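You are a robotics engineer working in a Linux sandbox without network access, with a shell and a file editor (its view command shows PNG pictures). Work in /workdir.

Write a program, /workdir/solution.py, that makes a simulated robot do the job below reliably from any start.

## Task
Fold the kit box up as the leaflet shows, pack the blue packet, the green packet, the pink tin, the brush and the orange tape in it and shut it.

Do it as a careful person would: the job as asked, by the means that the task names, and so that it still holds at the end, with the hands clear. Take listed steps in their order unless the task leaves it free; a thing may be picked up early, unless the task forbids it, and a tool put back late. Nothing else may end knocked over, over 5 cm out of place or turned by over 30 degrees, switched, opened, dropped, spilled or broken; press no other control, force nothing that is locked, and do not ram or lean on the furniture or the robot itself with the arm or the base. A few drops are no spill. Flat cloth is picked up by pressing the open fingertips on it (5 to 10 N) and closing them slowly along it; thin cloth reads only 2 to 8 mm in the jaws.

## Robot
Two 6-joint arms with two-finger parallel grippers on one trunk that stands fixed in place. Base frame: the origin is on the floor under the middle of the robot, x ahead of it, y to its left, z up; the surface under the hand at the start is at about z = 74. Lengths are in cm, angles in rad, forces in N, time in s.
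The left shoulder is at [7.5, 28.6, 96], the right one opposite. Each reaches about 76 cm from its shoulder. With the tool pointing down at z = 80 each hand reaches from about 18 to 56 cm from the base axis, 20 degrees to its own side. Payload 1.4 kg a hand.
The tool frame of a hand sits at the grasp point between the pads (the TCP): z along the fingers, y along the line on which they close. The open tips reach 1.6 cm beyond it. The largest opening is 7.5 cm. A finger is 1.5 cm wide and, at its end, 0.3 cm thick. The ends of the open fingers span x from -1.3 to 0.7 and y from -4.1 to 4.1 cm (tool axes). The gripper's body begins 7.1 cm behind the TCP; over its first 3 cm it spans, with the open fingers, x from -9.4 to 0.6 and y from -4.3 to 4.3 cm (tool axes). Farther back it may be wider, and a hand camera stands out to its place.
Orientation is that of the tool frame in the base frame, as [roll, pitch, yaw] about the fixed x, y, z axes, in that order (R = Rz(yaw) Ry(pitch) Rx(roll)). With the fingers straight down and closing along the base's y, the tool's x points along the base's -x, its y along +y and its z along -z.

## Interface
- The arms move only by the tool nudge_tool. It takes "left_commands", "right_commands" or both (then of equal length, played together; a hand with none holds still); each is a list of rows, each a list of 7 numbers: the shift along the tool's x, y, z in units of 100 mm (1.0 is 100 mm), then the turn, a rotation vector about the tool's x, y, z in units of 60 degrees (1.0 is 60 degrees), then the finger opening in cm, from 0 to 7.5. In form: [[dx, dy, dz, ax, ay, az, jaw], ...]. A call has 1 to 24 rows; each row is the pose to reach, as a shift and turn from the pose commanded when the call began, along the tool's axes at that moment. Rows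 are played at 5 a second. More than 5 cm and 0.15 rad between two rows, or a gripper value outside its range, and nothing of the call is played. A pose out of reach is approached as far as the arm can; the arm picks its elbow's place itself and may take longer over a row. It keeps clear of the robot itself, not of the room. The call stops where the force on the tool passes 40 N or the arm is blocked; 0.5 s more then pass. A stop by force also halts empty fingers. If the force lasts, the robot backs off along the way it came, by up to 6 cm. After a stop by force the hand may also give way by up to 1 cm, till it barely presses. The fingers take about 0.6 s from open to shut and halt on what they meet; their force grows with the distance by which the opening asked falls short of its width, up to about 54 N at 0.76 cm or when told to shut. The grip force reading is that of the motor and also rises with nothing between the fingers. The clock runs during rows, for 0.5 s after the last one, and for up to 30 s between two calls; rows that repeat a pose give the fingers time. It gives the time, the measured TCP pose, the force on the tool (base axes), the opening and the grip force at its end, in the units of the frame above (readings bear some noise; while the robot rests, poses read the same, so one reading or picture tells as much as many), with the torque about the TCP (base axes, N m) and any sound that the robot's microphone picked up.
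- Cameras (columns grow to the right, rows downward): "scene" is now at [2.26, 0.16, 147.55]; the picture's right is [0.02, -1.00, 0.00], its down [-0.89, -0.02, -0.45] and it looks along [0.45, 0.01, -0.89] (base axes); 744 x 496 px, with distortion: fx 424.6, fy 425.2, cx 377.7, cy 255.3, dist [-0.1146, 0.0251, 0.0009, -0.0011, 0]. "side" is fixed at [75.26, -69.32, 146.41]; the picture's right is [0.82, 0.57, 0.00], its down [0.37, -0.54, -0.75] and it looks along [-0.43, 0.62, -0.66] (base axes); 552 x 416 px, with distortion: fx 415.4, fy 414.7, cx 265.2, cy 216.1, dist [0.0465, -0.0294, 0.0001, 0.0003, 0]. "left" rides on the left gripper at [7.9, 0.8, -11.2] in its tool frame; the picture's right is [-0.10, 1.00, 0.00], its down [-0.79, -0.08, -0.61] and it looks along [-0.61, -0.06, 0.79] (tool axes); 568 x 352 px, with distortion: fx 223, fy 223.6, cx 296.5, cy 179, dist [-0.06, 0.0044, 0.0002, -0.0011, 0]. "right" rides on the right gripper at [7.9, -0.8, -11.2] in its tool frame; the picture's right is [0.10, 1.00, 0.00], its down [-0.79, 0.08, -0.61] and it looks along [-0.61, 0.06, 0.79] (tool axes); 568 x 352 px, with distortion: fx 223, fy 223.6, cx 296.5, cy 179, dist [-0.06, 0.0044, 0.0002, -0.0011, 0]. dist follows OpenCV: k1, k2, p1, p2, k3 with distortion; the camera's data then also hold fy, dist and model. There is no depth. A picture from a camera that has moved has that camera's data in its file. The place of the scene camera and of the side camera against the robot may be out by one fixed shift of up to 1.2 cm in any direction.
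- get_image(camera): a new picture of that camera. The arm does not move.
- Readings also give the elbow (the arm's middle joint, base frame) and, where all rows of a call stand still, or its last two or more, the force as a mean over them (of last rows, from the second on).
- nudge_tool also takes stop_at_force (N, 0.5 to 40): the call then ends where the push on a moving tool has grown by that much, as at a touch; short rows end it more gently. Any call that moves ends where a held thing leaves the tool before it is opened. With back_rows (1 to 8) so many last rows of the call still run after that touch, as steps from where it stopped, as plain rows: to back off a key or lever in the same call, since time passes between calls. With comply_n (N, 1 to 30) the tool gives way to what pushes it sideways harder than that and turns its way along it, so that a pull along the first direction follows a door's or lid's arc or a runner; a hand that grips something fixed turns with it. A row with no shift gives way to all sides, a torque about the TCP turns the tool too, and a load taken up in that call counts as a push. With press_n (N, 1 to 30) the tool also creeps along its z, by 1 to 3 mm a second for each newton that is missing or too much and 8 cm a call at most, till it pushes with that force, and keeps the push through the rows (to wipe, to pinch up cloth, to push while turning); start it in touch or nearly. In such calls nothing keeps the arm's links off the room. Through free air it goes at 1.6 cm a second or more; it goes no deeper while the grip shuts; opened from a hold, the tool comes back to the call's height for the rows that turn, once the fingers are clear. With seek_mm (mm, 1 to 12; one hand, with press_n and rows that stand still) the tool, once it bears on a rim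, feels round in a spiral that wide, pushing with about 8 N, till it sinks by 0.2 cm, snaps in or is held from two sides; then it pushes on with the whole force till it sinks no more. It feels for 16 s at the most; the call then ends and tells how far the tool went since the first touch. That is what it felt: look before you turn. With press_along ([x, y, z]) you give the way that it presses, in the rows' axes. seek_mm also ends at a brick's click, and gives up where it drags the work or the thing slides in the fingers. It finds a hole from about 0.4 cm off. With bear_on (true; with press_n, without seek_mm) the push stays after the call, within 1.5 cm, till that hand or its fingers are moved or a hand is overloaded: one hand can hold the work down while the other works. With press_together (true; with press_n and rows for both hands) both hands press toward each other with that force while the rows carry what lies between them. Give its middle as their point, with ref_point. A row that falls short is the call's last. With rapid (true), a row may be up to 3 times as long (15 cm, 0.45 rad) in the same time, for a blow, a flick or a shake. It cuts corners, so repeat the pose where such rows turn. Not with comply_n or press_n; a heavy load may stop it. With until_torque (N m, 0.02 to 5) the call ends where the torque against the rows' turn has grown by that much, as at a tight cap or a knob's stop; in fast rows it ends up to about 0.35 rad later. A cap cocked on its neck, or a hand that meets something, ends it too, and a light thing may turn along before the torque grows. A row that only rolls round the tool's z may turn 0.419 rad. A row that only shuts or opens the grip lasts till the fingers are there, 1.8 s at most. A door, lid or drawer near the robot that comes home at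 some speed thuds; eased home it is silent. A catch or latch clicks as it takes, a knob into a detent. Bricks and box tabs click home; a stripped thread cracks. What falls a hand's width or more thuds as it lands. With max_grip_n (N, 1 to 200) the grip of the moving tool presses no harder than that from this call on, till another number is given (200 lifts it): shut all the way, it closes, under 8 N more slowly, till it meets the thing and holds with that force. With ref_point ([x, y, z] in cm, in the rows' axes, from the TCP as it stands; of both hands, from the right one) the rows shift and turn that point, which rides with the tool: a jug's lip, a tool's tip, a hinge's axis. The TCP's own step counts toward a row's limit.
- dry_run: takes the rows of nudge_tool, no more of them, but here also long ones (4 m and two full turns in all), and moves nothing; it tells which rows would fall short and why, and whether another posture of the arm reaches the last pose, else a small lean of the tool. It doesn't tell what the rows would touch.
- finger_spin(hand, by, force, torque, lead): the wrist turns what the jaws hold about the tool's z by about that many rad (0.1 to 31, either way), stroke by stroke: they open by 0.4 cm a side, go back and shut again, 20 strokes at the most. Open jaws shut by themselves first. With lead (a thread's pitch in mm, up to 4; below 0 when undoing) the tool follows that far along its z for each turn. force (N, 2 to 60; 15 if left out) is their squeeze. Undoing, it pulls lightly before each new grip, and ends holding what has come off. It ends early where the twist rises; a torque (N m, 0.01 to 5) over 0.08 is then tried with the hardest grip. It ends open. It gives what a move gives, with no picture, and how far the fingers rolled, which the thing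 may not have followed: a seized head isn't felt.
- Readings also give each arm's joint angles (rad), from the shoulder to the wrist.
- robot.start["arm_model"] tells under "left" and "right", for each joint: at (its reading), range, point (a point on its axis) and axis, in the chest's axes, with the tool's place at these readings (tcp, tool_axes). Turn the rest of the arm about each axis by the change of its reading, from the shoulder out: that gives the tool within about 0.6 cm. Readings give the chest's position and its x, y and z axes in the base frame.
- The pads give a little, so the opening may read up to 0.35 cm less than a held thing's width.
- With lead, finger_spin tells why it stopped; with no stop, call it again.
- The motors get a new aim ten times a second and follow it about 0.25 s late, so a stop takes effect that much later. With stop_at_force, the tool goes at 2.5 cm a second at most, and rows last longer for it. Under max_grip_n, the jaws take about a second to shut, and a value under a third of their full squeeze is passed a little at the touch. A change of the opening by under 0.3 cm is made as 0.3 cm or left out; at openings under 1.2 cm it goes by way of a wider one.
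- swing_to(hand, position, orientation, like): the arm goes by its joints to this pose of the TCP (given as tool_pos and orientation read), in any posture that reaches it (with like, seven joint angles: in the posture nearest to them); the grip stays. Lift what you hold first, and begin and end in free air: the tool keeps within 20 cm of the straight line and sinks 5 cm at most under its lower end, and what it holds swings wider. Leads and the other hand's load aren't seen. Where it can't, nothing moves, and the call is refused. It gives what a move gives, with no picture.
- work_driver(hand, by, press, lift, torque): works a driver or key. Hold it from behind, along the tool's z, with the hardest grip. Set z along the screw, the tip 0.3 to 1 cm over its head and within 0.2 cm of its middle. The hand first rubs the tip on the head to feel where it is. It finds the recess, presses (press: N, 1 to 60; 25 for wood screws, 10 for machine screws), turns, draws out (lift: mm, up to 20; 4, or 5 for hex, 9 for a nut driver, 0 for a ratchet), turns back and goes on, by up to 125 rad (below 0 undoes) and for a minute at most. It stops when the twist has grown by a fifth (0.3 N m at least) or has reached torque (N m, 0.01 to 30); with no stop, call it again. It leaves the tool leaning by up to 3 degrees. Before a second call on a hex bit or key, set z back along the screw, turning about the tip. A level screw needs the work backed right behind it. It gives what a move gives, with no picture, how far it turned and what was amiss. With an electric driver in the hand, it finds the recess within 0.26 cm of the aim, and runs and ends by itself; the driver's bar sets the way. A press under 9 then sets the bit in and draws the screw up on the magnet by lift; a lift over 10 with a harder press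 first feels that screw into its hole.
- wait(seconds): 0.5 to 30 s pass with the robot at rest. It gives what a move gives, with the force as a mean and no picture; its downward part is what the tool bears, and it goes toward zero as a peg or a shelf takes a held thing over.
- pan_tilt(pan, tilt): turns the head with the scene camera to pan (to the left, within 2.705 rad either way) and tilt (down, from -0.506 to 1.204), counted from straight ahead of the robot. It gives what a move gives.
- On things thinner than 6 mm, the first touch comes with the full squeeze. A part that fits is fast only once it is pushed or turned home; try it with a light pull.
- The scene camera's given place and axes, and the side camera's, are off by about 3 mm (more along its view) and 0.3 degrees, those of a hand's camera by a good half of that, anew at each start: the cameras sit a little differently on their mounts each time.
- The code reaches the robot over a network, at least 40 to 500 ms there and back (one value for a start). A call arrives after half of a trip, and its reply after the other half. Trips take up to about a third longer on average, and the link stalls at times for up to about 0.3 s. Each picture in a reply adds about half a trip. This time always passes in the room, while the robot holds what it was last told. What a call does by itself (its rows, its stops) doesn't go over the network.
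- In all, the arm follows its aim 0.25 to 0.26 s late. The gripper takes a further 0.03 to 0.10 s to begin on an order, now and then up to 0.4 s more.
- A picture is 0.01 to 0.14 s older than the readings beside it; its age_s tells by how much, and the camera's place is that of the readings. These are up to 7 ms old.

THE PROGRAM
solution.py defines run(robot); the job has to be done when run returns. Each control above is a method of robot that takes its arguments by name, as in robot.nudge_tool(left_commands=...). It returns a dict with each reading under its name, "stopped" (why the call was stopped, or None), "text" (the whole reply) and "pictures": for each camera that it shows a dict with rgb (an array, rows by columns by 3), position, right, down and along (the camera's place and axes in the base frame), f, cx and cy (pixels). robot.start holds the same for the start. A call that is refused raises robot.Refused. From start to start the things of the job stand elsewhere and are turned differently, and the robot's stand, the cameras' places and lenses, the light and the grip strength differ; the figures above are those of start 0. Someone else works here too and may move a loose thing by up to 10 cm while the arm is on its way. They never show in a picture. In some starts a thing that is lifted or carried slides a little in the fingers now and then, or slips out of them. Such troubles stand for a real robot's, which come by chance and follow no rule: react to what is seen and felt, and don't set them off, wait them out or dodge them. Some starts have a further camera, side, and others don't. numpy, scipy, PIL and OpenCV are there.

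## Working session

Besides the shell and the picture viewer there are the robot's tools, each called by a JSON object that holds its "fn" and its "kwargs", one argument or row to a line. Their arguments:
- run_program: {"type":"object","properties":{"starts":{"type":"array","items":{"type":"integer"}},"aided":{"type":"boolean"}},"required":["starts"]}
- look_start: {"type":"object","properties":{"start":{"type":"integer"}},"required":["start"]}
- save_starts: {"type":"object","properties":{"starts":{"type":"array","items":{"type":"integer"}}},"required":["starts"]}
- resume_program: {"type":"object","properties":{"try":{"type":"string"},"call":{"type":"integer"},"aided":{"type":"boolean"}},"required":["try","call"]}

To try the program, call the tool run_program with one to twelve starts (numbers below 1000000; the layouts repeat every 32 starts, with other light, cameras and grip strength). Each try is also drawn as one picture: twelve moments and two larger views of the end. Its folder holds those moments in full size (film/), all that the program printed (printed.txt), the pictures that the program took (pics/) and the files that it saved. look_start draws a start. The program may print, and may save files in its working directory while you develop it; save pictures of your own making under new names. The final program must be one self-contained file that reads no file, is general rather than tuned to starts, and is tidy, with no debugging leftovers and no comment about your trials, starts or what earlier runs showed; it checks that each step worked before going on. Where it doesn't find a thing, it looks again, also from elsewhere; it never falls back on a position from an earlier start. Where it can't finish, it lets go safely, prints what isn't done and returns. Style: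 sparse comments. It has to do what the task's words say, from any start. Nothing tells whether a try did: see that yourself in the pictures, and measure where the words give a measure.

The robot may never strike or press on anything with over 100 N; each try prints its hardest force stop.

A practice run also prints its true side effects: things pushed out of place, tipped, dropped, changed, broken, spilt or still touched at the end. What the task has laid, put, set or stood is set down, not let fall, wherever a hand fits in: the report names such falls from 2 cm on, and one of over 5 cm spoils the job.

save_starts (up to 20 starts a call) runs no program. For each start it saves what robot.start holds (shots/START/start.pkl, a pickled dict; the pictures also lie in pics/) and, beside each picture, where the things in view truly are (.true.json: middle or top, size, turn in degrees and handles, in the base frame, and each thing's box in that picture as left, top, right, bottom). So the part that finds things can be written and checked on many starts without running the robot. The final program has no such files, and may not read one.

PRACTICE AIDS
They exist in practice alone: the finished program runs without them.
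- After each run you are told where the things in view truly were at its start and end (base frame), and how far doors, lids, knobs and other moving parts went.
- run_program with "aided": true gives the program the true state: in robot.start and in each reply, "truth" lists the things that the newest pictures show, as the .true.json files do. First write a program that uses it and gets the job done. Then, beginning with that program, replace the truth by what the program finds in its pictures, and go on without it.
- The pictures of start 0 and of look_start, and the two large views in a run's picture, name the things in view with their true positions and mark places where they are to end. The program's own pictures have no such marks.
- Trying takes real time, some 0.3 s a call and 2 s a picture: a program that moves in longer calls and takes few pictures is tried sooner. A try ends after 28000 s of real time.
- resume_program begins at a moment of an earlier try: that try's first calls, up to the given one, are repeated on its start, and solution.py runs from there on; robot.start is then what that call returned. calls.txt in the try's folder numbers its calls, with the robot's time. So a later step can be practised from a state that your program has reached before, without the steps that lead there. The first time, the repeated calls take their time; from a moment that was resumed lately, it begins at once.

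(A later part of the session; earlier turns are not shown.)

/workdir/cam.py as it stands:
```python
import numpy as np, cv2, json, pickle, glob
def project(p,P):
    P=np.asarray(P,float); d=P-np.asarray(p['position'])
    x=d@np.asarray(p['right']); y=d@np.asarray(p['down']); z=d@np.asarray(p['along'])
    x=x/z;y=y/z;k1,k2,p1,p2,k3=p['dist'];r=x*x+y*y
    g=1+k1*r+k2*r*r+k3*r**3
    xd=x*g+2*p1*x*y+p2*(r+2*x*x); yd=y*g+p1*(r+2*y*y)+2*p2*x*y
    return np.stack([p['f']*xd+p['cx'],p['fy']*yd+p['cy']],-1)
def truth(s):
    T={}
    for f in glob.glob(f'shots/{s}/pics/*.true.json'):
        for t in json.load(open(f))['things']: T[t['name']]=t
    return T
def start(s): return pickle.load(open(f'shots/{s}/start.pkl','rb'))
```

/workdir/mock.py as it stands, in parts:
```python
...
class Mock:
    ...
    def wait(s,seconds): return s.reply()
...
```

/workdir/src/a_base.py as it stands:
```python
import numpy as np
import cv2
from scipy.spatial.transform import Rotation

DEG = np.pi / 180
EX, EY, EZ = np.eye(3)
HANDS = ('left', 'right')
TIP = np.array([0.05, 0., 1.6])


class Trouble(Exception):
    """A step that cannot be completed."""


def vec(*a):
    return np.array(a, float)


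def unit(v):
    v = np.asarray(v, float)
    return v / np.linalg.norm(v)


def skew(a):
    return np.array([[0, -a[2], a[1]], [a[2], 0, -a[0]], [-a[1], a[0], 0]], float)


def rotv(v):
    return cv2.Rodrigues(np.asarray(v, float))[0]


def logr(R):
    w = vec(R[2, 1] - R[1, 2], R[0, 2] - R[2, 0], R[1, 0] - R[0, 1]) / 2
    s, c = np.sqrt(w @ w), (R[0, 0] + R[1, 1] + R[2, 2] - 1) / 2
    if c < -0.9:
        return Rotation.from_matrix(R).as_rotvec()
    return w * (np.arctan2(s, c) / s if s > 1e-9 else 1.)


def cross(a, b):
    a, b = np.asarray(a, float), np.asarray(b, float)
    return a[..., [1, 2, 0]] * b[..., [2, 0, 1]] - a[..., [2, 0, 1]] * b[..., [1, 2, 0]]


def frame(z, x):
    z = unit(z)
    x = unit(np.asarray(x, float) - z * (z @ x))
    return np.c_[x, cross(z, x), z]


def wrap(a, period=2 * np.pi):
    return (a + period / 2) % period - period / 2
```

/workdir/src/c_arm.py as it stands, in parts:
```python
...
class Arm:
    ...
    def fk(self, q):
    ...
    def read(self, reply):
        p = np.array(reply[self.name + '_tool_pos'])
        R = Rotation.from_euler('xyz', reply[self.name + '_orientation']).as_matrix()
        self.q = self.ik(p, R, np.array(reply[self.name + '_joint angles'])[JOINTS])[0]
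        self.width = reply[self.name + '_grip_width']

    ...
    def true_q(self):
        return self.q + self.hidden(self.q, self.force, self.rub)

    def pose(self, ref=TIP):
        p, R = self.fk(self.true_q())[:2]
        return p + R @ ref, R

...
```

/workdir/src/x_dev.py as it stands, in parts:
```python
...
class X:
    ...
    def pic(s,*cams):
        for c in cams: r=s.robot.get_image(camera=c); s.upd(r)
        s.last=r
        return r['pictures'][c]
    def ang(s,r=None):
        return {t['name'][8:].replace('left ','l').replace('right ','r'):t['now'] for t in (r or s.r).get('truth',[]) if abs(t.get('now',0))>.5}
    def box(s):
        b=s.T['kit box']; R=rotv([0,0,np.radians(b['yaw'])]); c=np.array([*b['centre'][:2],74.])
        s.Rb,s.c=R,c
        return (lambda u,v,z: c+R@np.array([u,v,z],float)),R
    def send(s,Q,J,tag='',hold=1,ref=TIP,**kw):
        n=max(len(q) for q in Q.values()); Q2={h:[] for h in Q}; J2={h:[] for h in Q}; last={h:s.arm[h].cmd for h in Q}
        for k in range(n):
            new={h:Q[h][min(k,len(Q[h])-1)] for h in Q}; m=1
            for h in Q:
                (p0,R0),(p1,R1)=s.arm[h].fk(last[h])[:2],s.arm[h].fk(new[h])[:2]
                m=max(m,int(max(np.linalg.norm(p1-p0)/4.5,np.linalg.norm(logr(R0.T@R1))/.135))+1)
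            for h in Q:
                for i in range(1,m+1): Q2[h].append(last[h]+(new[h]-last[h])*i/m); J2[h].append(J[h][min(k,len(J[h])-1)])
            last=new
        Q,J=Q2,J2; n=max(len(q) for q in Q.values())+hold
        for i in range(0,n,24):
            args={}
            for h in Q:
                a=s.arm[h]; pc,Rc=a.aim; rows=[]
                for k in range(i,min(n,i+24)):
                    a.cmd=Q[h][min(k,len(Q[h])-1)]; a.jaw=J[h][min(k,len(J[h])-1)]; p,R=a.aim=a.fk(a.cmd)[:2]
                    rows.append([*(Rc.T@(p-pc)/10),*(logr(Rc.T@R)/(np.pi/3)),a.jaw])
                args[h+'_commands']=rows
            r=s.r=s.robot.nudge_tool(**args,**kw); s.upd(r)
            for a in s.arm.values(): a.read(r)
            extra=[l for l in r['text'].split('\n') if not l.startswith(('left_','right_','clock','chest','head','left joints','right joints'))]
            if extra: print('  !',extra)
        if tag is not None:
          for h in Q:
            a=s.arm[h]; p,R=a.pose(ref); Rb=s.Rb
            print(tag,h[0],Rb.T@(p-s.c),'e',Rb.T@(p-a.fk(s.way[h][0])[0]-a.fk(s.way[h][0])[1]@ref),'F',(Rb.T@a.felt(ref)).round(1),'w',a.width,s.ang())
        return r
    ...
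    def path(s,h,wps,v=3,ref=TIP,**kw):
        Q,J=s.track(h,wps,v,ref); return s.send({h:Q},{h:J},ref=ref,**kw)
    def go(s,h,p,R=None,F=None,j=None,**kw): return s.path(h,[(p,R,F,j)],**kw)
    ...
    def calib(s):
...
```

View /workdir/v/a.png

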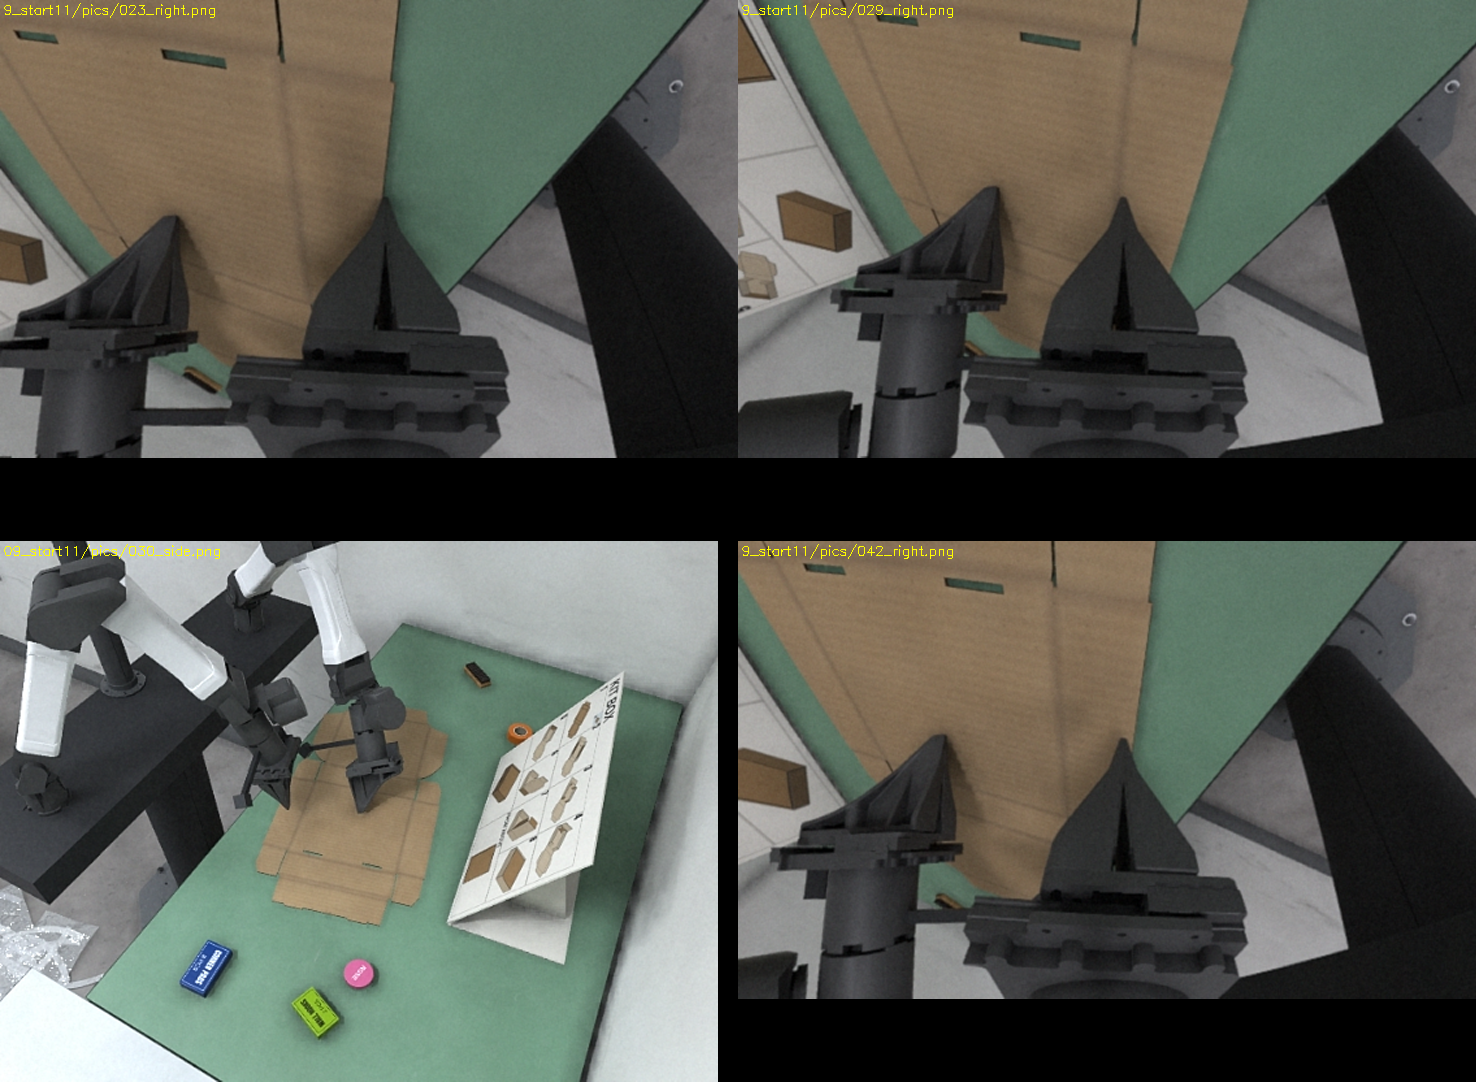

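```bash
cd /workdir; cat > e5.py <<'EOF'
def run(robot):
    x=X(robot); x.calib(); B,Rb=x.box(); D=lambda *a:Rb@vec(*a)
    RL=frame(D(.35,-.55,-.8),D(-1,0,0))
    x.go('left',B(2,4,6),RL,j=0,tag=None); x.path('left',[(B(2,4,1),),(B(2,4,.3),),(None,None,(0,0,-10))],v=.5)
    side=lambda: x.T['kit box left side']['now'] if 'kit box left side' in x.T else 0
    J=4; ref=TIP+vec(0,J/2,0)
    for lean in (10,30,50):
        l=lean*DEG; RR=frame(D(np.sin(l),0,-np.cos(l)),D(0,-1,0))
        x.go('right',B(-16.2,-3,5),RR,(0,0,0),j=J,ref=ref,tag=None)
        x.path('right',[(B(-16.2,-3,1),),(B(-16.2,-3,0.1),),(None,None,D(0,0,-1))],v=.3,tag=f'land{lean}',ref=ref)
        x.go('right',B(-15.3,-3,0.1),None,D(6,0,-1),v=.2,tag='push',ref=ref); x.pic('right')
        for z,fz in ((.2,0),(.3,1),(.5,1.5),(.9,2)):
            x.go('right',B(-15.3,-3,z),None,D(6,0,fz),v=.1,tag=f'z{z}',ref=ref)
            if (Rb.T@(x.arm['right'].pose(ref)[0]-x.c))[0]>-14: break
        x.pic('right','side'); print(x.ang(x.last))
        if side()>8: break
        x.go('right',B(-15.3,-3,4),None,D(0,0,0),v=1,tag=None,ref=ref)
    for u in (-12,-10.5,-9,-8):
        x.go('right',B(u,-3,3.3),None,D(1,0,0),v=.4,tag=f'u{u}',ref=ref)
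        x.go('right',B(-15,-3,3.5),None,D(0,0,0),v=1,tag='back',hold=3,ref=ref)
    x.pic('right','scene','side')
    print(x.ang(robot.wait(seconds=10)))
EOF
cat > mk.sh <<'EOF'
#!/bin/bash
cd /workdir; cat src/a_base.py box.py fit0.py src/c_arm.py src/x_dev.py "$@" > solution.py
EOF
chmod +x mk.sh; ./mk.sh e5.py; python3 mock.py 11 2>&1 | grep -v "^u-\|^back\|^z0" | tail -20
```

```text
cal left 4 [-0.12  0.6  -0.59 -0.41 -0.19 -0.42] [-0.02 -0.01 -0.08] 0.07
cal right 4 [ 0.43  0.58 -0.52 -0.69  0.03  0.78] [ 0.02  0.03 -0.04] 0.05
 l [-2.79  9.01 -6.29] e [-4.79  5.01 -6.59] F [-0.1  1.   4.2] w 0.0 {}
land10 r [-16.75  -3.3   -0.91] e [-0.55 -0.3  -1.01] F [-0.8  0.3  2.1] w 4.0 {}
push r [-10.99  -2.85   0.97] e [4.31 0.15 0.87] F [-0.4  1.4  0.6] w 4.0 {}
{}
land30 r [-16.94  -3.34  -0.79] e [-0.74 -0.34 -0.89] F [ 0.4 -0.1 -0.6] w 4.0 {}
push r [-11.6   -1.68   1.62] e [3.7  1.33 1.52] F [-4.3 -0.2  5.1] w 4.0 {}
{}
land50 r [-16.33  -2.94  -0.37] e [-0.13  0.06 -0.47] F [ 0.4 -0.5 -1.9] w 4.0 {}
push r [-12.71  -1.6    1.68] e [2.59 1.4  1.58] F [-5.  -0.3  2.9] w 4.0 {}
{}
{}
calls 30
```

{"fn": "run_program", "kwargs": {
  "starts": [11],
  "aided": true
}}

```text
start 11: the program ran to its end; ended at 95 s after 53 calls; force stops 0; side effects: wj kit is still touched; picture: runs/010_start11/film.png
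truly, at the start (base frame, cm): kit box middle [49.5, -1.9, 74.1], turned 13.0 degrees; blue packet middle [43.0, -38.9, 74.9], turned -87.0 degrees; kit box inside top [49.4, -1.8, 74.3], turned 13.0 degrees; green packet middle [61.7, -36.9, 74.9], turned 159.0 degrees; pink tin middle [64.7, -28.5, 74.8], turned -102.0 degrees; brush middle [54.5, 52.0, 74.9], turned 142.0 degrees; orange tape middle [69.8, 36.7, 74.9], turned -47.0 degrees; kit box lid flap middle [41.7, 30.9, 74.1], turned to 0.0 degrees (shut 90.0, open 0.0); kit box left lid wing middle [32.7, 18.0, 74.1], turned to 0.0 degrees (shut 90.0, open 0.0); kit box lid middle [44.2, 20.4, 74.1], turned to 0.0 degrees (shut 90.0, open 0.0); kit box right lid wing middle [55.5, 23.4, 74.1], turned to 0.0 degrees (shut 90.0, open 0.0); kit box left front ear middle [39.8, -16.3, 74.1], turned to -0.0 degrees (shut 90.0, open 0.0)
truly, at the end (base frame, cm): kit box middle [50.0, -1.7, 74.1], turned 15.0 degrees; blue packet middle [43.0, -38.9, 74.9], turned -87.0 degrees; kit box inside top [49.9, -1.5, 74.3], turned 15.0 degrees; green packet middle [61.7, -36.9, 74.9], turned 159.0 degrees; pink tin middle [64.7, -28.5, 74.8], turned -102.0 degrees; brush middle [54.5, 52.0, 74.9], turned 142.0 degrees; orange tape middle [69.8, 36.7, 74.9], turned -47.0 degrees; kit box left side middle [37.7, -5.0, 74.2], turned to 0.2 degrees (shut 90.0, open 0.0); kit box back wall middle [46.9, 9.6, 74.1], turned to 0.0 degrees (shut 90.0, open 0.0); kit box left front ear middle [40.8, -16.4, 74.2], turned to 0.0 degrees (shut 90.0, open 0.0); kit box right side middle [62.3, 1.6, 74.2], turned to 0.1 degrees (shut 90.0, open 0.0); kit box right back ear middle [59.2, 12.9, 74.2], turned to 0.0 degrees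 (shut 90.0, open 0.0); kit box left back ear middle [34.7, 6.2, 74.2], turned to 0.0 degrees (shut 90.0, open 0.0); kit box front wall middle [53.0, -13.0, 74.1], turned to -0.0 degrees (shut 90.0, open 0.0); kit box lid middle [44.0, 20.4, 74.1], turned to -0.0 degrees (shut 90.0, open 0.0); kit box wall top middle [53.8, -15.8, 74.2], turned to -0.0 degrees (shut 90.0, open 0.0)
truly, parts that move: kit box lid flap turns from 90 (shut) to 0 (open) degrees: 0 at the start, 0 to 0 on the way, 0 at the end; kit box left lid wing turns from 90 (shut) to 0 (open) degrees: 0 at the start, 0 to 0 on the way, 0 at the end; kit box lid turns from 90 (shut) to 0 (open) degrees: 0 at the start, 0 to 0 on the way, -0 at the end; kit box right lid wing turns from 90 (shut) to 0 (open) degrees: 0 at the start, 0 to 0 on the way, 0 at the end; kit box left front ear turns from 90 (shut) to 0 (open) degrees: -0 at the start, -0 to -0 on the way, 0 at the end; kit box left side turns from 90 (shut) to 0 (open) degrees: 0 at the start, 0 to 4 on the way, 0.2 at the end; kit box back wall turns from 90 (shut) to 0 (open) degrees: -0 at the start, -0 to -0 on the way, 0 at the end; kit box left back ear turns from 90 (shut) to 0 (open) degrees: 0 at the start, 0 to 0 on the way, 0 at the end
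cal left 4 [-1.05  0.84 -1.37  1.43 -1.09  1.36] [ 0.02  0.14 -0.05] 0.07
cal right 4 [-0.31 -1.8   1.36 -1.55 -0.99  1.82] [ 0.24  0.08 -0.06] 0.04
 l [1.9  4.   0.19] e [-0.1  -0.   -0.11] F [-0.3  1.  -8.7] w 0.0 {}
land10 r [-16.14  -3.     0.4 ] e [ 0.06 -0.    0.3 ] F [ 0.2 -0.1 -2.7] w 3.89 {}
push r [-14.88  -3.21   0.37] e [ 0.42 -0.21  0.27] F [ 5.6  0.3 -2.4] w 3.94 {}
z0.2 r [-14.76  -3.38   0.38] e [ 0.54 -0.38  0.18] F [4.8 0.9 0.5] w 3.94 {}
z0.3 r [-14.7   -3.37   0.43] e [ 0.6  -0.37  0.13] F [4.8 0.9 1.5] w 3.94 {'lside': 1.0}
z0.5 r [-14.57  -3.45   0.72] e [ 0.73 -0.45  0.22] F [4.7 1.1 1.4] w 3.94 {'lside': 4.0}
z0.9 r [-10.68  -2.27   3.37] e [4.62 0.73 2.47] F [ 1.7  0.5 -2.6] w 3.89 {}
{}
land30 r [-16.12  -2.9    0.37] e [0.08 0.1  0.27] F [ 1.4 -0.4 -3.8] w 3.88 {}
push r [-12.24  -1.62   1.91] e [3.06 1.38 1.81] F [ 0.6 -0.5  0.2] w 3.89 {}
z0.2 r [-12.32  -1.77   1.93] e [2.98 1.23 1.73] F [ 0.1 -0.4  1.8] w 3.89 {}
{}
land50 r [-16.16  -3.05   0.39] e [ 0.04 -0.05  0.29] F [ 3.  -0.4 -4.9] w 3.88 {}
push r [-13.08  -1.62   1.88] e [2.22 1.38 1.78] F [-0.6 -0.5 -0.1] w 3.89 {}
z0.2 r [-13.01  -1.62   2.3 ] e [2.29 1.38 2.1 ] F [-0.9 -0.5  0.9] w 3.89 {}
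{}
u-12 r [-11.55  -2.71   3.67] e [0.45 0.29 0.37] F [ 0.9 -0.3 -1.2] w 3.89 {}
back r [-14.78  -2.84   3.36] e [ 0.22  0.16 -0.14] F [-1.4 -0.1  0.6] w 3.89 {}
u-10.5 r [-10.66  -3.26   3.07] e [-0.16 -0.26 -0.23] F [0.8 0.3 0.3] w 3.89 {}
back r [-14.81  -2.64   3.64] e [0.19 0.36 0.14] F [ 0.6 -0.6 -1.1] w 3.89 {}
u-9 r [-9.11 -3.15  3.14] e [-0.11 -0.15 -0.16] F [1.  0.1 0. ] w 3.89 {}
back r [-14.73  -2.75   3.63] e [0.27 0.25 0.13] F [-0.4 -0.3 -0.3] w 3.89 {}
u-8 r [-8.08 -3.04  3.25] e [-0.08 -0.04 -0.05] F [ 1.6 -0.  -0.4] w 3.89 {}
back r [-14.96  -2.83   3.39] e [ 0.04  0.17 -0.11] F [ 0.5 -0.3 -0.5] w 3.89 {}
{}
```

```bash
cd /workdir; cat > e6.py <<'EOF'
def run(robot):
    x=X(robot); x.calib(); B,Rb=x.box(); D=lambda *a:Rb@vec(*a)
    side=lambda: x.T['kit box left side']['now'] if 'kit box left side' in x.T else 0
    if abs(x.c[0]-49.5)<.2 and x.r['clock']>0 and robot.start['pictures']['scene']['rgb'].sum()%1==0 and MODE(robot)==0:
        RL=frame(D(.2,-.6,-.8),D(-1,0,0))
        x.go('left',B(0,0,6),RL,j=0,tag=None); x.path('left',[(B(0,0,1),),(B(0,0,.3),),(None,None,(0,0,-20))],v=.5)
        J=3; ref=TIP+vec(0,J/2,0)
        l=10*DEG; RR=frame(D(np.sin(l),0,-np.cos(l)),D(0,-1,0))
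        x.go('right',B(-16,0,5),RR,(0,0,0),j=J,ref=ref,tag=None)
        x.path('right',[(B(-16,0,1),),(B(-16,0,0.3),),(None,None,D(0,0,-2))],v=.3,tag=f'land',ref=ref)
        x.go('right',B(-15.1,0,0.3),None,D(3,0,-3),v=.2,tag='slide',ref=ref)
        x.go('right',None,None,D(11,0,-2),v=.2,tag='push',ref=ref)
        for a in (0,3,6,10,15,22,30,45,60):
            c,s=np.cos(a*DEG),np.sin(a*DEG); N=11 if a<25 else 6; f=2
            x.go('right',B(-10.1-5*c,0,.3+5*s),None,D(N*c+f*s,0,f*c-N*s),v=.15,tag=f'a{a}',ref=ref)
            if a>6 and side()<2: break
        x.pic('right','side')
    else:
        J=7; d=1.6; L=5.05
        def st(r,P=14):
            w=d*np.cos(r*DEG)+np.sqrt(L*L-(d*np.sin(r*DEG))**2); r=(r-2.5)*DEG; R=frame(D(-np.sin(r),0,-np.cos(r)),D(0,-1,0))
            return B(-10.15+d,0,.45),R,vec(0,0,-P),TIP-vec(0,w/2,0)
        p,R,F,ref=st(0); ref=TIP-vec(0,J/2,0)
        x.go('left',B(0,22,14),tag=None)
        x.go('right',p+5*EZ,R,j=J,ref=ref,tag=None); x.path('right',[(p+.7*EZ,),(p,),(None,None,F)],v=.3,ref=ref,tag='land')
        p,R,F,ref=st(0)
        x.arm['right'].jaw=0
        x.go('right',p,R,F,j=0,ref=ref,tag='pinch',max_grip_n=9,hold=3); print(x.r['right_finger_force'])
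        for r in (3,6,10,15,22,30,40):
            p,R,F,ref=st(r); x.go('right',p,R,F,ref=ref,tag=f'r{r}',v=.4)
            if r>6 and side()<2: break
        x.pic('right','side')
        x.arm['right'].jaw=7.5; x.go('right',None,ref=ref,tag='open',hold=4,j=7.5)
        x.go('right',p+D(0,0,9),R,(0,0,0),ref=ref,tag='off')
    x.pic('right','scene','side')
    print(x.ang(robot.wait(seconds=5)))
def MODE(robot): return 0
EOF
sed -i 's/if abs(x.c\[0\]-49.5)<.2 and .*/if abs(x.c[0]-49.5)<.2:/' e6.py
./mk.sh e6.py; python3 -c "
from cam import *
for s in range(32):
    t=truth(s); b=t.get('kit box'); print(s,b['centre'][:2],b['yaw'],end=' | ')
"; echo; python3 mock.py 11 2>&1 | grep -i "short\|error\|calls\|line"; python3 mock.py 27 2>&1 | grep -i "short\|error\|calls\|line"
```

```text
0 [44.8, -12.1] 9.0 | 1 [44.6, -15.5] 18.0 | 2 [47.6, -2.0] -12.0 | 3 [44.7, 6.4] 29.0 | 4 [47.6, -4.0] 2.0 | 5 [44.1, 7.2] -14.0 | 6 [44.1, -13.2] 11.0 | 7 [50.3, -6.7] 18.0 | 8 [44.3, -9.2] 20.0 | 9 [45.4, 5.5] 38.0 | 10 [33.9, -0.1] -9.0 | 11 [49.5, -1.9] 13.0 | 12 [40.5, -7.0] 1.0 | 13 [39.8, -2.5] -17.0 | 14 [48.4, -6.0] 6.0 | 15 [42.2, -1.2] -21.0 | 16 [50.7, -9.8] 23.0 | 17 [41.0, 7.5] 22.0 | 18 [40.2, -3.6] 16.0 | 19 [47.2, 6.2] -17.0 | 20 [50.6, -3.9] 19.0 | 21 [39.3, 18.6] 6.0 | 22 [46.0, -13.7] -20.0 | 23 [40.2, -7.6] 20.0 | 24 [34.5, -12.3] 24.0 | 25 [52.4, -6.8] 28.0 | 26 [45.2, -9.2] 1.0 | 27 [44.3, -5.6] 5.0 | 28 [40.6, -6.8] -5.0 | 29 [52.3, -10.4] 14.0 | 30 [46.6, 8.4] -176.0 | 31 [49.0, 2.1] 0.0 | 
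calls 16
calls 15
```

{"fn": "run_program", "kwargs": {
  "starts": [11,27],
  "aided": true
}}

```text
start 11: the program ran to its end; ended at 45 s after 29 calls; force stops 0; side effects: wj kit is still touched; picture: runs/011_start11/film.png
truly, at the start (base frame, cm): kit box middle [49.5, -1.9, 74.1], turned 13.0 degrees; blue packet middle [43.0, -38.9, 74.9], turned -87.0 degrees; kit box inside top [49.4, -1.8, 74.3], turned 13.0 degrees; green packet middle [61.7, -36.9, 74.9], turned 159.0 degrees; pink tin middle [64.7, -28.5, 74.8], turned -102.0 degrees; brush middle [54.5, 52.0, 74.9], turned 142.0 degrees; orange tape middle [69.8, 36.7, 74.9], turned -47.0 degrees; kit box lid flap middle [41.7, 30.9, 74.1], turned to 0.0 degrees (shut 90.0, open 0.0); kit box left lid wing middle [32.7, 18.0, 74.1], turned to 0.0 degrees (shut 90.0, open 0.0); kit box lid middle [44.2, 20.4, 74.1], turned to 0.0 degrees (shut 90.0, open 0.0); kit box right lid wing middle [55.5, 23.4, 74.1], turned to 0.0 degrees (shut 90.0, open 0.0); kit box left front ear middle [39.8, -16.3, 74.1], turned to -0.0 degrees (shut 90.0, open 0.0)
truly, at the end (base frame, cm): kit box middle [51.8, -1.1, 74.1], turned 15.0 degrees; blue packet middle [43.0, -38.9, 74.9], turned -87.0 degrees; kit box inside top [51.7, -0.9, 74.3], turned 15.0 degrees; green packet middle [61.7, -36.9, 74.9], turned 159.0 degrees; pink tin middle [64.7, -28.5, 74.8], turned -102.0 degrees; brush middle [54.5, 52.0, 74.9], turned 142.0 degrees; orange tape middle [69.8, 36.7, 74.9], turned -47.0 degrees; kit box left side middle [39.4, -4.3, 74.2], turned to 0.0 degrees (shut 90.0, open 0.0); kit box back wall middle [48.8, 10.2, 74.1], turned to 0.0 degrees (shut 90.0, open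 0.0); kit box left back ear middle [36.5, 7.0, 74.2], turned to 0.0 degrees (shut 90.0, open 0.0); kit box right side middle [64.1, 2.1, 74.2], turned to 0.0 degrees (shut 90.0, open 0.0); kit box front wall middle [54.7, -12.5, 74.2], turned to 0.0 degrees (shut 90.0, open 0.0); kit box left front ear middle [42.4, -15.7, 74.2], turned to 0.0 degrees (shut 90.0, open 0.0); kit box wall top middle [55.4, -15.3, 74.2], turned to -0.0 degrees (shut 90.0, open 0.0); kit box right back ear middle [61.1, 13.4, 74.2], turned to 0.0 degrees (shut 90.0, open 0.0); kit box right front ear middle [67.0, -9.3, 74.2], turned to -0.0 degrees (shut 90.0, open 0.0)
truly, parts that move: kit box lid flap turns from 90 (shut) to 0 (open) degrees: 0 at the start, 0 to 0 on the way, 0 at the end; kit box left lid wing turns from 90 (shut) to 0 (open) degrees: 0 at the start, 0 to 0 on the way, 0 at the end; kit box lid turns from 90 (shut) to 0 (open) degrees: 0 at the start, 0 to 0 on the way, 0 at the end; kit box right lid wing turns from 90 (shut) to 0 (open) degrees: 0 at the start, 0 to 0 on the way, 0 at the end; kit box left front ear turns from 90 (shut) to 0 (open) degrees: -0 at the start, -0 to -0 on the way, 0 at the end; kit box left side turns from 90 (shut) to 0 (open) degrees: 0 at the start, 0 to 0 on the way, 0 at the end; kit box back wall turns from 90 (shut) to 0 (open) degrees: -0 at the start, -0 to -0 on the way, 0 at the end; kit box left back ear turns from 90 (shut) to 0 (open) degrees: 0 at the start, 0 to 0 on the way, 0 at the end
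cal left 4 [-1.06  0.81 -1.35  1.42 -1.1   1.32] [ 0.01  0.13 -0.05] 0.07
cal right 4 [-0.33 -1.8   1.43 -1.61 -0.98  1.82] [ 0.23  0.09 -0.08] 0.04
  ! ['stops so far: 1', 'stopped in row 24 (left hand): the arm was blocked (hand on something outside); the commanded pose is now the measured one']
  ! ['stops so far: 1']
 l [ 0.36 -0.54  0.9 ] e [ 0.36 -0.55  0.6 ] F [  0.5   0.2 -20.7] w 0.0 {}
  ! ['stops so far: 1']
  ! ['stops so far: 1']
land r [-13.6    0.97   2.65] e [2.4  0.97 2.35] F [-0.9 -0.6 -7.5] w 2.98 {}
  ! ['stops so far: 1']
slide r [-12.9    0.9    2.47] e [2.2  0.9  2.17] F [  2.8  -0.8 -10.4] w 2.96 {}
  ! ['right hand out of reach, approached as far as the arm can: row 1 (row 1: the arm would meet the other arm; short by 0.7 cm and 0.035 rad)', 'stops so far: 1']
push r [-13.03   0.83   2.27] e [2.07 0.83 1.97] F [10.  -0.8 -7.7] w 2.95 {}
  ! ['right hand out of reach, approached as far as the arm can: row 1 (row 1: the arm would meet the other arm; short by 0.7 cm and 0.017 rad)', 'stops so far: 1']
a0 r [-13.06   0.8    2.18] e [2.04 0.8  1.88] F [ 9.6 -0.8 -4. ] w 2.95 {}
  ! ['stops so far: 1']
a3 r [-13.24   0.5    2.46] e [1.85 0.5  1.9 ] F [ 9.9 -0.4 -5.1] w 2.98 {}
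  ! ['stops so far: 1']
a6 r [-13.25   0.45   2.49] e [1.83 0.45 1.67] F [ 9.6 -0.4 -4.7] w 2.98 {}
  ! ['stops so far: 1']
a10 r [-13.32   0.36   2.59] e [1.7  0.36 1.42] F [ 9.5 -0.4 -4.7] w 2.98 {}
{}

start 27: the program ran to its end; ended at 49 s after 32 calls; force stops 0; side effects: wj kit is still touched; picture: runs/011_start27/film.png
truly, at the start (base frame, cm): kit box middle [44.3, -5.6, 74.1], turned 5.0 degrees; blue packet middle [36.0, -42.2, 74.9], turned -77.0 degrees; kit box inside top [44.3, -5.4, 74.3], turned 5.0 degrees; green packet middle [52.5, -47.4, 74.9], turned 61.0 degrees; pink tin middle [57.8, -34.0, 74.8], turned 19.0 degrees; brush middle [42.0, 37.0, 74.9], turned -46.0 degrees; orange tape middle [62.8, 32.6, 74.9], turned -150.0 degrees; kit box lid flap middle [41.6, 28.0, 74.1], turned to 0.0 degrees (shut 90.0, open 0.0); kit box left lid wing middle [30.8, 16.7, 74.1], turned to 0.0 degrees (shut 90.0, open 0.0); kit box lid middle [42.5, 17.3, 74.1], turned to 0.0 degrees (shut 90.0, open 0.0); kit box left front ear middle [32.6, -18.3, 74.1], turned to -0.0 degrees (shut 90.0, open 0.0); kit box inner wall middle [45.7, -23.0, 74.1], turned to -0.0 degrees (shut 90.0, open 0.0); kit box right lid wing middle [54.1, 18.6, 74.1], turned to 0.0 degrees (shut 90.0, open 0.0); kit box wall top middle [45.4, -20.1, 74.1], turned to -0.0 degrees (shut 90.0, open 0.0); kit box left back ear middle [30.7, 5.1, 74.1], turned to 0.0 degrees (shut 90.0, open 0.0)
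truly, at the end (base frame, cm): kit box middle [43.1, -5.6, 74.1], turned 4.0 degrees; blue packet middle [36.0, -42.2, 74.9], turned -77.0 degrees; kit box inside top [43.1, -5.4, 74.3], turned 4.0 degrees; green packet middle [52.5, -47.4, 74.9], turned 61.0 degrees; pink tin middle [57.8, -34.0, 74.8], turned 19.0 degrees; brush middle [42.0, 37.0, 74.9], turned -46.0 degrees; orange tape middle [62.8, 32.6, 74.9], turned -150.0 degrees; kit box left side middle [30.4, -6.4, 74.3], turned to 2.9 degrees (shut 90.0, open 0.0); kit box left front ear middle [31.2, -18.1, 74.3], turned to 0.0 degrees (shut 90.0, open 0.0); kit box left back ear middle [29.7, 5.3, 74.3], turned to 0.0 degrees (shut 90.0, open 0.0); kit box lid middle [41.7, 17.3, 74.2], turned to -0.1 degrees (shut 90.0, open 0.0); kit box front wall middle [43.8, -17.3, 74.2], turned to 0.0 degrees (shut 90.0, open 0.0); kit box back wall middle [42.4, 6.1, 74.2], turned to 0.1 degrees (shut 90.0, open 0.0); kit box wall top middle [44.0, -20.2, 74.2], turned to -0.0 degrees (shut 90.0, open 0.0); kit box right lid wing middle [53.3, 18.4, 74.2], turned to 0.0 degrees (shut 90.0, open 0.0); kit box lid flap middle [41.0, 28.0, 74.2], turned to -0.0 degrees (shut 90.0, open 0.0)
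truly, parts that move: kit box lid flap turns from 90 (shut) to 0 (open) degrees: 0 at the start, 0 to 0 on the way, -0 at the end; kit box left lid wing turns from 90 (shut) to 0 (open) degrees: 0 at the start, 0 to 0 on the way, 0 at the end; kit box lid turns from 90 (shut) to 0 (open) degrees: 0 at the start, -0.1 to 0 on the way, -0.1 at the end; kit box left front ear turns from 90 (shut) to 0 (open) degrees: -0 at the start, -0 to -0 on the way, 0 at the end; kit box inner wall turns from 90 (shut) to 0 (open) degrees: -0 at the start, -0 to -0 on the way, -0 at the end; kit box right lid wing turns from 90 (shut) to 0 (open) degrees: 0 at the start, 0 to 0 on the way, 0 at the end; kit box wall top turns from 90 (shut) to 0 (open) degrees: -0 at the start, -0 to -0 on the way, -0 at the end; kit box left back ear turns from 90 (shut) to 0 (open) degrees: 0 at the start, 0 to 0 on the way, 0 at the end
cal left 4 [-1.04 -0.46  0.32 -0.03 -1.5   4.93] [-0.11 -0.03  0.05] 0.04
cal right 4 [-1.5   0.27 -0.54  0.57 -2.49  2.36] [-0.26 -0.18  0.11] 0.09
land r [-8.87  0.08  0.22] e [-0.32  0.08 -0.23] F [  0.6  -0.6 -12.6] w 7.06 {}
pinch r [-8.76  0.04  0.2 ] e [-0.21  0.04 -0.25] F [  0.2  -0.3 -12.7] w 5.98 {}
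9.0
r3 r [-8.78  0.05  0.19] e [-0.23  0.05 -0.26] F [  0.4  -0.4 -12.9] w 5.98 {'lside': 4.0}
r6 r [-8.77  0.04  0.21] e [-0.22  0.04 -0.24] F [  0.3  -0.3 -12.1] w 5.94 {'lside': 7.4}
r10 r [-8.81  0.03  0.21] e [-0.26  0.03 -0.24] F [  0.7  -0.6 -13.2] w 5.9 {'lside': 12.0}
r15 r [-8.44  0.11  0.01] e [ 0.11  0.11 -0.44] F [ -0.2  -0.  -12.3] w 3.89 {'lside': 2.9}
r22 r [-7.85  0.26 -0.52] e [ 0.7   0.26 -0.97] F [-0.5  0.1 -9.9] w 0.54 {'lside': 2.9}
r30 r [-8.    0.3  -0.97] e [ 0.55  0.3  -1.42] F [ 0.2  0.1 -8.9] w 0.0 {'lside': 2.9}
  ik short right 3.63 [ 0.65  1.28  0.78  1.54  1.24 -1.11]
  ! ['right hand out of reach, approached as far as the arm can: row 6 (row 6: the arm would meet the other arm; short by 0.8 cm and 0.017 rad)']
r40 r [-8.23  0.25 -1.16] e [-1.99 -1.2  -0.33] F [11.   7.3 14.1] w 0.0 {'lside': 2.9}
open r [-11.23   0.16   0.8 ] e [-4.99 -1.29  1.64] F [16.2  6.9  7.5] w 7.38 {'lside': 2.9}
  ik short right 15.97 [ 0.65  1.22  0.43  1.54  1.24 -1.1 ]
  ! ['right hand out of reach, approached as far as the arm can: row 1 (row 1: the arm would meet the other arm; short by 2.7 cm and 0.035 rad)']
off r [-10.96   0.31   0.46] e [-13.6   -6.77  -8.37] F [53.3 30.1 96.5] w 7.38 {'lside': 2.9}
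{'lside': 2.9}
```

```bash
cd /workdir; python3 - <<'EOF'
s=open('src/x_dev.py').read()
s=s.replace("""            if extra: print('  !',extra)
""","""            extra=[l for l in extra if not l.startswith('stops so far')]
            if extra: print('  !',extra)
            if r['stopped']:
                for h in Q:
                    a=s.arm[h]; a.cmd=a.q.copy(); a.aim=a.fk(a.q)[:2]; a.goal=None; a.force=np.zeros(3); s.way[h]=(a.true_q(),)
                break
""")
s+='''    def park(s,h):
        a=s.arm[h]; s.go(h,vec(30,45*a.side,98),frame(-EZ,-unit([24,15*a.side,0])),(0,0,0),tag=None)
    def now(s,n): return s.T['kit box '+n]['now'] if 'kit box '+n in s.T else None
'''
open('src/x_dev.py','w').write(s)
EOF
cat > e7.py <<'EOF'
def run(robot):
    x=X(robot); x.calib(); x.park('left')
    J=7; d=1.4; L=5.05
    for G,P,r0,v in ((9,13,-5,.8),(13,15,-5,.8),(18,16,-5,.8),(13,15,-8,.8)):
        B,Rb=x.box(); D=lambda *a:Rb@vec(*a)
        def st(r):
            w=d*np.cos(r*DEG)+np.sqrt(L*L-(d*np.sin(r*DEG))**2); r=r*DEG; R=frame(D(-np.sin(r),0,-np.cos(r)),D(0,-1,0))
            return B(-10.15+d,0,.3)+R@vec(0,w/2,0),R,vec(0,0,-P)
        p,R,F=st(r0)
        x.go('right',p+5*EZ,R,j=J,tag=None,max_grip_n=200); x.path('right',[(p+.7*EZ,),(p,),(None,None,F)],v=.3,tag='land')
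        x.arm['right'].jaw=0
        x.go('right',p,R,F,j=0,tag='pinch',max_grip_n=G,hold=3)
        x.path('right',[st(r) for r in (0,10,20,30,40)],v=v,tag='roll'); ok=x.r['right_grip_width']>4.5
        x.pic('right'); print(G,P,r0,x.ang(x.last))
        x.arm['right'].jaw=7.5; x.go('right',None,None,(0,0,0),tag=None,hold=2,j=7.5)
        x.go('right',st(40)[0]+D(-3,0,6),None,tag='off'); x.go('right',B(-12,0,14),st(0)[1],tag=None); x.pic('right');print(x.ang(x.last))
        if x.now('left side')>15: break
    else: return
    B,Rb=x.box(); D=lambda *a:Rb@vec(*a)
    R=frame(D(.3,0,-1),D(0,-1,0))
    x.go('right',B(-17,0,9),R,j=0,tag=None); x.go('right',B(-16,0,3),tag=None)
    for u in (-12,-10.8,-9.5,-8.5):
        x.go('right',B(u,0,3),None,D(0,0,0),v=.4,tag=f'u{u}'); print(x.T['kit box']['centre'],x.T['kit box']['tilt'])
        x.go('right',B(-15,0,3),None,D(0,0,0),v=1,tag='back',hold=3)
    x.pic('right','scene','side')
    print(x.ang(robot.wait(seconds=10)))
EOF
./mk.sh e7.py; python3 mock.py 27 2>&1 | grep -i "short\|error\|calls\|line"
```

```text
  ik short right 6.82 [ 0.64  1.36  0.65  1.54  1.22 -1.13]
  File "/workdir/mock.py", line 41, in <module>
    G['run'](m); print('calls',m.n)
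  File "solution.py", line 352, in run
TypeError: '>' not supported between instances of 'NoneType' and 'int'
```

{"fn": "run_program", "kwargs": {
  "starts": [27],
  "aided": true
}}

```text
start 27: the program ran to its end; ended at 103 s after 47 calls; force stops 3, the hardest at 40 N; side effects: none; picture: runs/012_start27/film.png
truly, at the start (base frame, cm): kit box middle [44.3, -5.6, 74.1], turned 5.0 degrees; blue packet middle [36.0, -42.2, 74.9], turned -77.0 degrees; kit box inside top [44.3, -5.4, 74.3], turned 5.0 degrees; green packet middle [52.5, -47.4, 74.9], turned 61.0 degrees; pink tin middle [57.8, -34.0, 74.8], turned 19.0 degrees; brush middle [42.0, 37.0, 74.9], turned -46.0 degrees; orange tape middle [62.8, 32.6, 74.9], turned -150.0 degrees; kit box lid flap middle [41.6, 28.0, 74.1], turned to 0.0 degrees (shut 90.0, open 0.0); kit box left lid wing middle [30.8, 16.7, 74.1], turned to 0.0 degrees (shut 90.0, open 0.0); kit box lid middle [42.5, 17.3, 74.1], turned to 0.0 degrees (shut 90.0, open 0.0); kit box left front ear middle [32.6, -18.3, 74.1], turned to -0.0 degrees (shut 90.0, open 0.0); kit box inner wall middle [45.7, -23.0, 74.1], turned to -0.0 degrees (shut 90.0, open 0.0); kit box right lid wing middle [54.1, 18.6, 74.1], turned to 0.0 degrees (shut 90.0, open 0.0); kit box wall top middle [45.4, -20.1, 74.1], turned to -0.0 degrees (shut 90.0, open 0.0); kit box left back ear middle [30.7, 5.1, 74.1], turned to 0.0 degrees (shut 90.0, open 0.0)
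truly, at the end (base frame, cm): kit box middle [48.7, -4.2, 74.2], turned 1.0 degrees; blue packet middle [36.0, -42.2, 74.9], turned -77.0 degrees; kit box inside top [48.7, -4.0, 74.3], turned 1.0 degrees; green packet middle [52.5, -47.4, 74.9], turned 61.0 degrees; pink tin middle [57.8, -34.0, 74.8], turned 19.0 degrees; brush middle [42.0, 37.0, 74.9], turned -46.0 degrees; orange tape middle [62.8, 32.6, 74.9], turned -150.0 degrees; kit box left side middle [36.1, -4.5, 75.0], turned to 18.7 degrees (shut 90.0, open 0.0); kit box left front ear middle [36.4, -16.2, 75.0], turned to -0.0 degrees (shut 90.0, open 0.0); kit box left back ear middle [35.9, 7.2, 75.0], turned to 0.1 degrees (shut 90.0, open 0.0); kit box front wall middle [48.9, -15.9, 74.2], turned to 0.1 degrees (shut 90.0, open 0.0); kit box back wall middle [48.4, 7.5, 74.2], turned to -0.0 degrees (shut 90.0, open 0.0); kit box wall top middle [49.0, -18.8, 74.2], turned to -0.1 degrees (shut 90.0, open 0.0); kit box inner wall middle [49.1, -21.7, 74.2], turned to -0.0 degrees (shut 90.0, open 0.0); kit box left lid wing middle [36.5, 18.8, 74.2], turned to 0.2 degrees (shut 90.0, open 0.0); kit box lid middle [48.2, 18.7, 74.1], turned to 0.0 degrees (shut 90.0, open 0.0)
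truly, parts that move: kit box lid flap turns from 90 (shut) to 0 (open) degrees: 0 at the start, 0 to 0 on the way, 0 at the end; kit box left lid wing turns from 90 (shut) to 0 (open) degrees: 0 at the start, 0 to 0.3 on the way, 0.2 at the end; kit box lid turns from 90 (shut) to 0 (open) degrees: 0 at the start, 0 to 0 on the way, 0 at the end; kit box left front ear turns from 90 (shut) to 0 (open) degrees: -0 at the start, -0 to -0 on the way, -0 at the end; kit box inner wall turns from 90 (shut) to 0 (open) degrees: -0 at the start, -0 to -0 on the way, -0 at the end; kit box right lid wing turns from 90 (shut) to 0 (open) degrees: 0 at the start, 0 to 0 on the way, 0 at the end; kit box wall top turns from 90 (shut) to 0 (open) degrees: -0 at the start, -0.1 to -0 on the way, -0.1 at the end; kit box left back ear turns from 90 (shut) to 0 (open) degrees: 0 at the start, 0 to 0.1 on the way, 0.1 at the end
mmanded pose is now the measured one']
roll r [-8.85  1.72  1.11] e [0. 0. 0.] F [-0.3 -0.2 -1.5] w 4.46 {'lside': 14.2}
9 13 -5 {'lside': 14.2}
  ! ['right hand out of reach, approached as far as the arm can: row 1 (row 1: joint 4 at its end (1 is at the shoulder); short by 0.5 cm and 0.017 rad)']
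off r [-14.35  -0.26   9.31] e [-0.29 -0.26  1.07] F [-2.9 -1.  -9.3] w 7.45 {'lside': 14.2}
{'lside': 14.2}
land r [-12.93  -0.89   0.23] e [-0.97 -0.89  0.21] F [  1.1   0.5 -16.7] w 7.13 {'lside': 14.2}
pinch r [-13.03  -0.94   0.15] e [-1.07 -0.93  0.13] F [  1.1   0.6 -16.1] w 4.72 {'lside': 13.7}
  ik short right 0.47 [ 0.66  1.27  0.76  1.54  1.28 -1.02]
  ik short right 12.97 [ 0.62  1.41  0.45  1.54  1.21 -1.09]
  ! ['stopped in row 17 (right hand): the force on the tool passed its limit at 40 N (the readings are from after the stop); the commanded pose is now the measured one']
roll r [-11.11  -0.11   1.19] e [-0. -0.  0.] F [ 0.3  0.1 -0.1] w 4.46 {'lside': 47.6}
13 15 -5 {'lside': 47.6}
  ! ['right hand out of reach, approached as far as the arm can: row 1 (row 1: joint 4 at its end (1 is at the shoulder); short by 0.4 cm and 0.017 rad)']
  ik short right 1.2 [ 0.69  1.04  0.95  1.54  1.27 -0.99]
  ! ['right hand out of reach, approached as far as the arm can: row 1 (row 1: joint 4 at its end (1 is at the shoulder); short by 2.9 cm and 0.035 rad)']
off r [-11.14   0.03   1.55] e [ 2.24 -0.5  -6.23] F [-12.6  -4.9 -21.4] w 7.45 {'lside': 20.5}
{'lside': 20.5}
  ! ['stopped in row 3 (right hand): the force on the tool passed its limit at 40 N (the readings are from after the stop); the commanded pose is now the measured one']
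u-12 r [-12.17  -0.13   2.89] e [-0.17 -0.13 -0.12] F [-0.   0.1  0.7] w 0.0 {'lside': 18.7}
[48.7, -4.2, 74.2] 0
back r [-15.04  -0.14   2.78] e [-0.04 -0.14 -0.22] F [-1.   0.2  2.6] w 0.0 {'lside': 18.7}
u-10.8 r [-10.95  -0.13   2.9 ] e [-0.15 -0.13 -0.1 ] F [-0.2  0.1  1. ] w 0.0 {'lside': 18.7}
[48.7, -4.2, 74.2] 0
back r [-15.05  -0.11   2.92] e [-0.05 -0.11 -0.08] F [-0.2  0.1  0.5] w 0.0 {'lside': 18.7}
u-9.5 r [-9.73 -0.19  2.81] e [-0.23 -0.19 -0.19] F [-0.4  0.   1.5] w 0.0 {'lside': 18.7}
[48.7, -4.2, 74.2] 0
back r [-15.05  -0.08   2.75] e [-0.05 -0.08 -0.25] F [-0.4  0.   0.9] w 0.0 {'lside': 18.7}
u-8.5 r [-8.75 -0.08  2.8 ] e [-0.25 -0.08 -0.2 ] F [ 0.1 -0.2  0.1] w 0.0 {'lside': 18.7}
[48.7, -4.2, 74.2] 0
back r [-15.03  -0.14   2.72] e [-0.03 -0.14 -0.28] F [-0.9  0.2  2.2] w 0.0 {'lside': 18.7}
{'lside': 18.7}
```

```bash
cd /workdir; head -c 1500 runs/012_start27/printed.txt; python3 - <<'EOF'
from cam import *
import numpy as np
s=start(0); m=s['arm_model']['right']
for k in m: print(k,m[k])
EOF
```

```text
cal left 4 [-1.06 -0.46  0.32 -0.03 -1.51  4.91] [-0.11 -0.04  0.05] 0.04
cal right 4 [-1.51  0.24 -0.51  0.54 -2.51  2.35] [-0.26 -0.18  0.11] 0.09
land r [-12.1   0.1  -0.1] e [-0.14  0.1  -0.12] F [  0.7  -0.5 -12.4] w 7.06 {}
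pinch r [-11.9    0.1   -0.09] e [ 0.06  0.1  -0.11] F [  0.4  -0.5 -12.1] w 6.3 {}
  ik short right 6.82 [ 0.64  1.36  0.65  1.54  1.22 -1.13]
  ! ['stopped in row 19 (right hand): the force on the tool passed its limit at 40 N (the readings are from after the stop); the commanded pose is now the measured one']
roll r [-8.85  1.72  1.11] e [0. 0. 0.] F [-0.3 -0.2 -1.5] w 4.46 {'lside': 14.2}
9 13 -5 {'lside': 14.2}
  ! ['right hand out of reach, approached as far as the arm can: row 1 (row 1: joint 4 at its end (1 is at the shoulder); short by 0.5 cm and 0.017 rad)']
off r [-14.35  -0.26   9.31] e [-0.29 -0.26  1.07] F [-2.9 -1.  -9.3] w 7.45 {'lside': 14.2}
{'lside': 14.2}
land r [-12.93  -0.89   0.23] e [-0.97 -0.89  0.21] F [  1.1   0.5 -16.7] w 7.13 {'lside': 14.2}
pinch r [-13.03  -0.94   0.15] e [-1.07 -0.93  0.13] F [  1.1   0.6 -16.1] w 4.72 {'lside': 13.7}
  ik short right 0.47 [ 0.66  1.27  0.76  1.54  1.28 -1.02]
  ik short right 12.97 [ 0.62  1.41  0.45  1.54  1.21 -1.09]
  ! ['stopped in row 17 (right hand): the force on the tool passed its limit at 40 N (the readings are from after the stop); the commanded pose is now the measured one']
roll r [-11.11  -0.11   1.19] e [-0. -0.  0.] F [ 0.3  0.1 -0.1] w 4.46 {'lside': 47.6}
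13 15 -5 {'lat [-0.01065, 0.33493, 0.0, 1.5509, 1.25315, 1.56207, -0.02635]
range [[-2.58309, 3.01942], [-1.53589, 2.05949], [0.0, 0.0], [0.03491, 3.05433], [-1.53589, 1.53589], [0.03491, 3.10669], [-2.05949, 2.05949]]
point [[6.0, -30.0, -4.09], [8.0, -30.02, 0.0], [8.0, -30.02, 0.0], [16.68, -30.11, 24.93], [41.83, -30.38, 23.05], [45.8, -30.42, 15.66], [41.86, -30.35, 12.12]]
axis [[0.0, 0.0, 1.0], [0.0106, 0.9999, 0.0], [0.0, 0.0, 0.0], [0.0106, 0.9999, 0.0], [0.0106, 0.9999, 0.0], [-0.9999, 0.0106, -0.0026], [0.0027, 0.0086, -1.0]]
slides [False, False, False, False, False, False, False]
tcp [37.5, -30.31, -1.0]
tool_axes [[-0.9999, -0.0157, -0.0029], [-0.0157, 0.9998, 0.0086], [0.0027, 0.0086, -1.0]]
```

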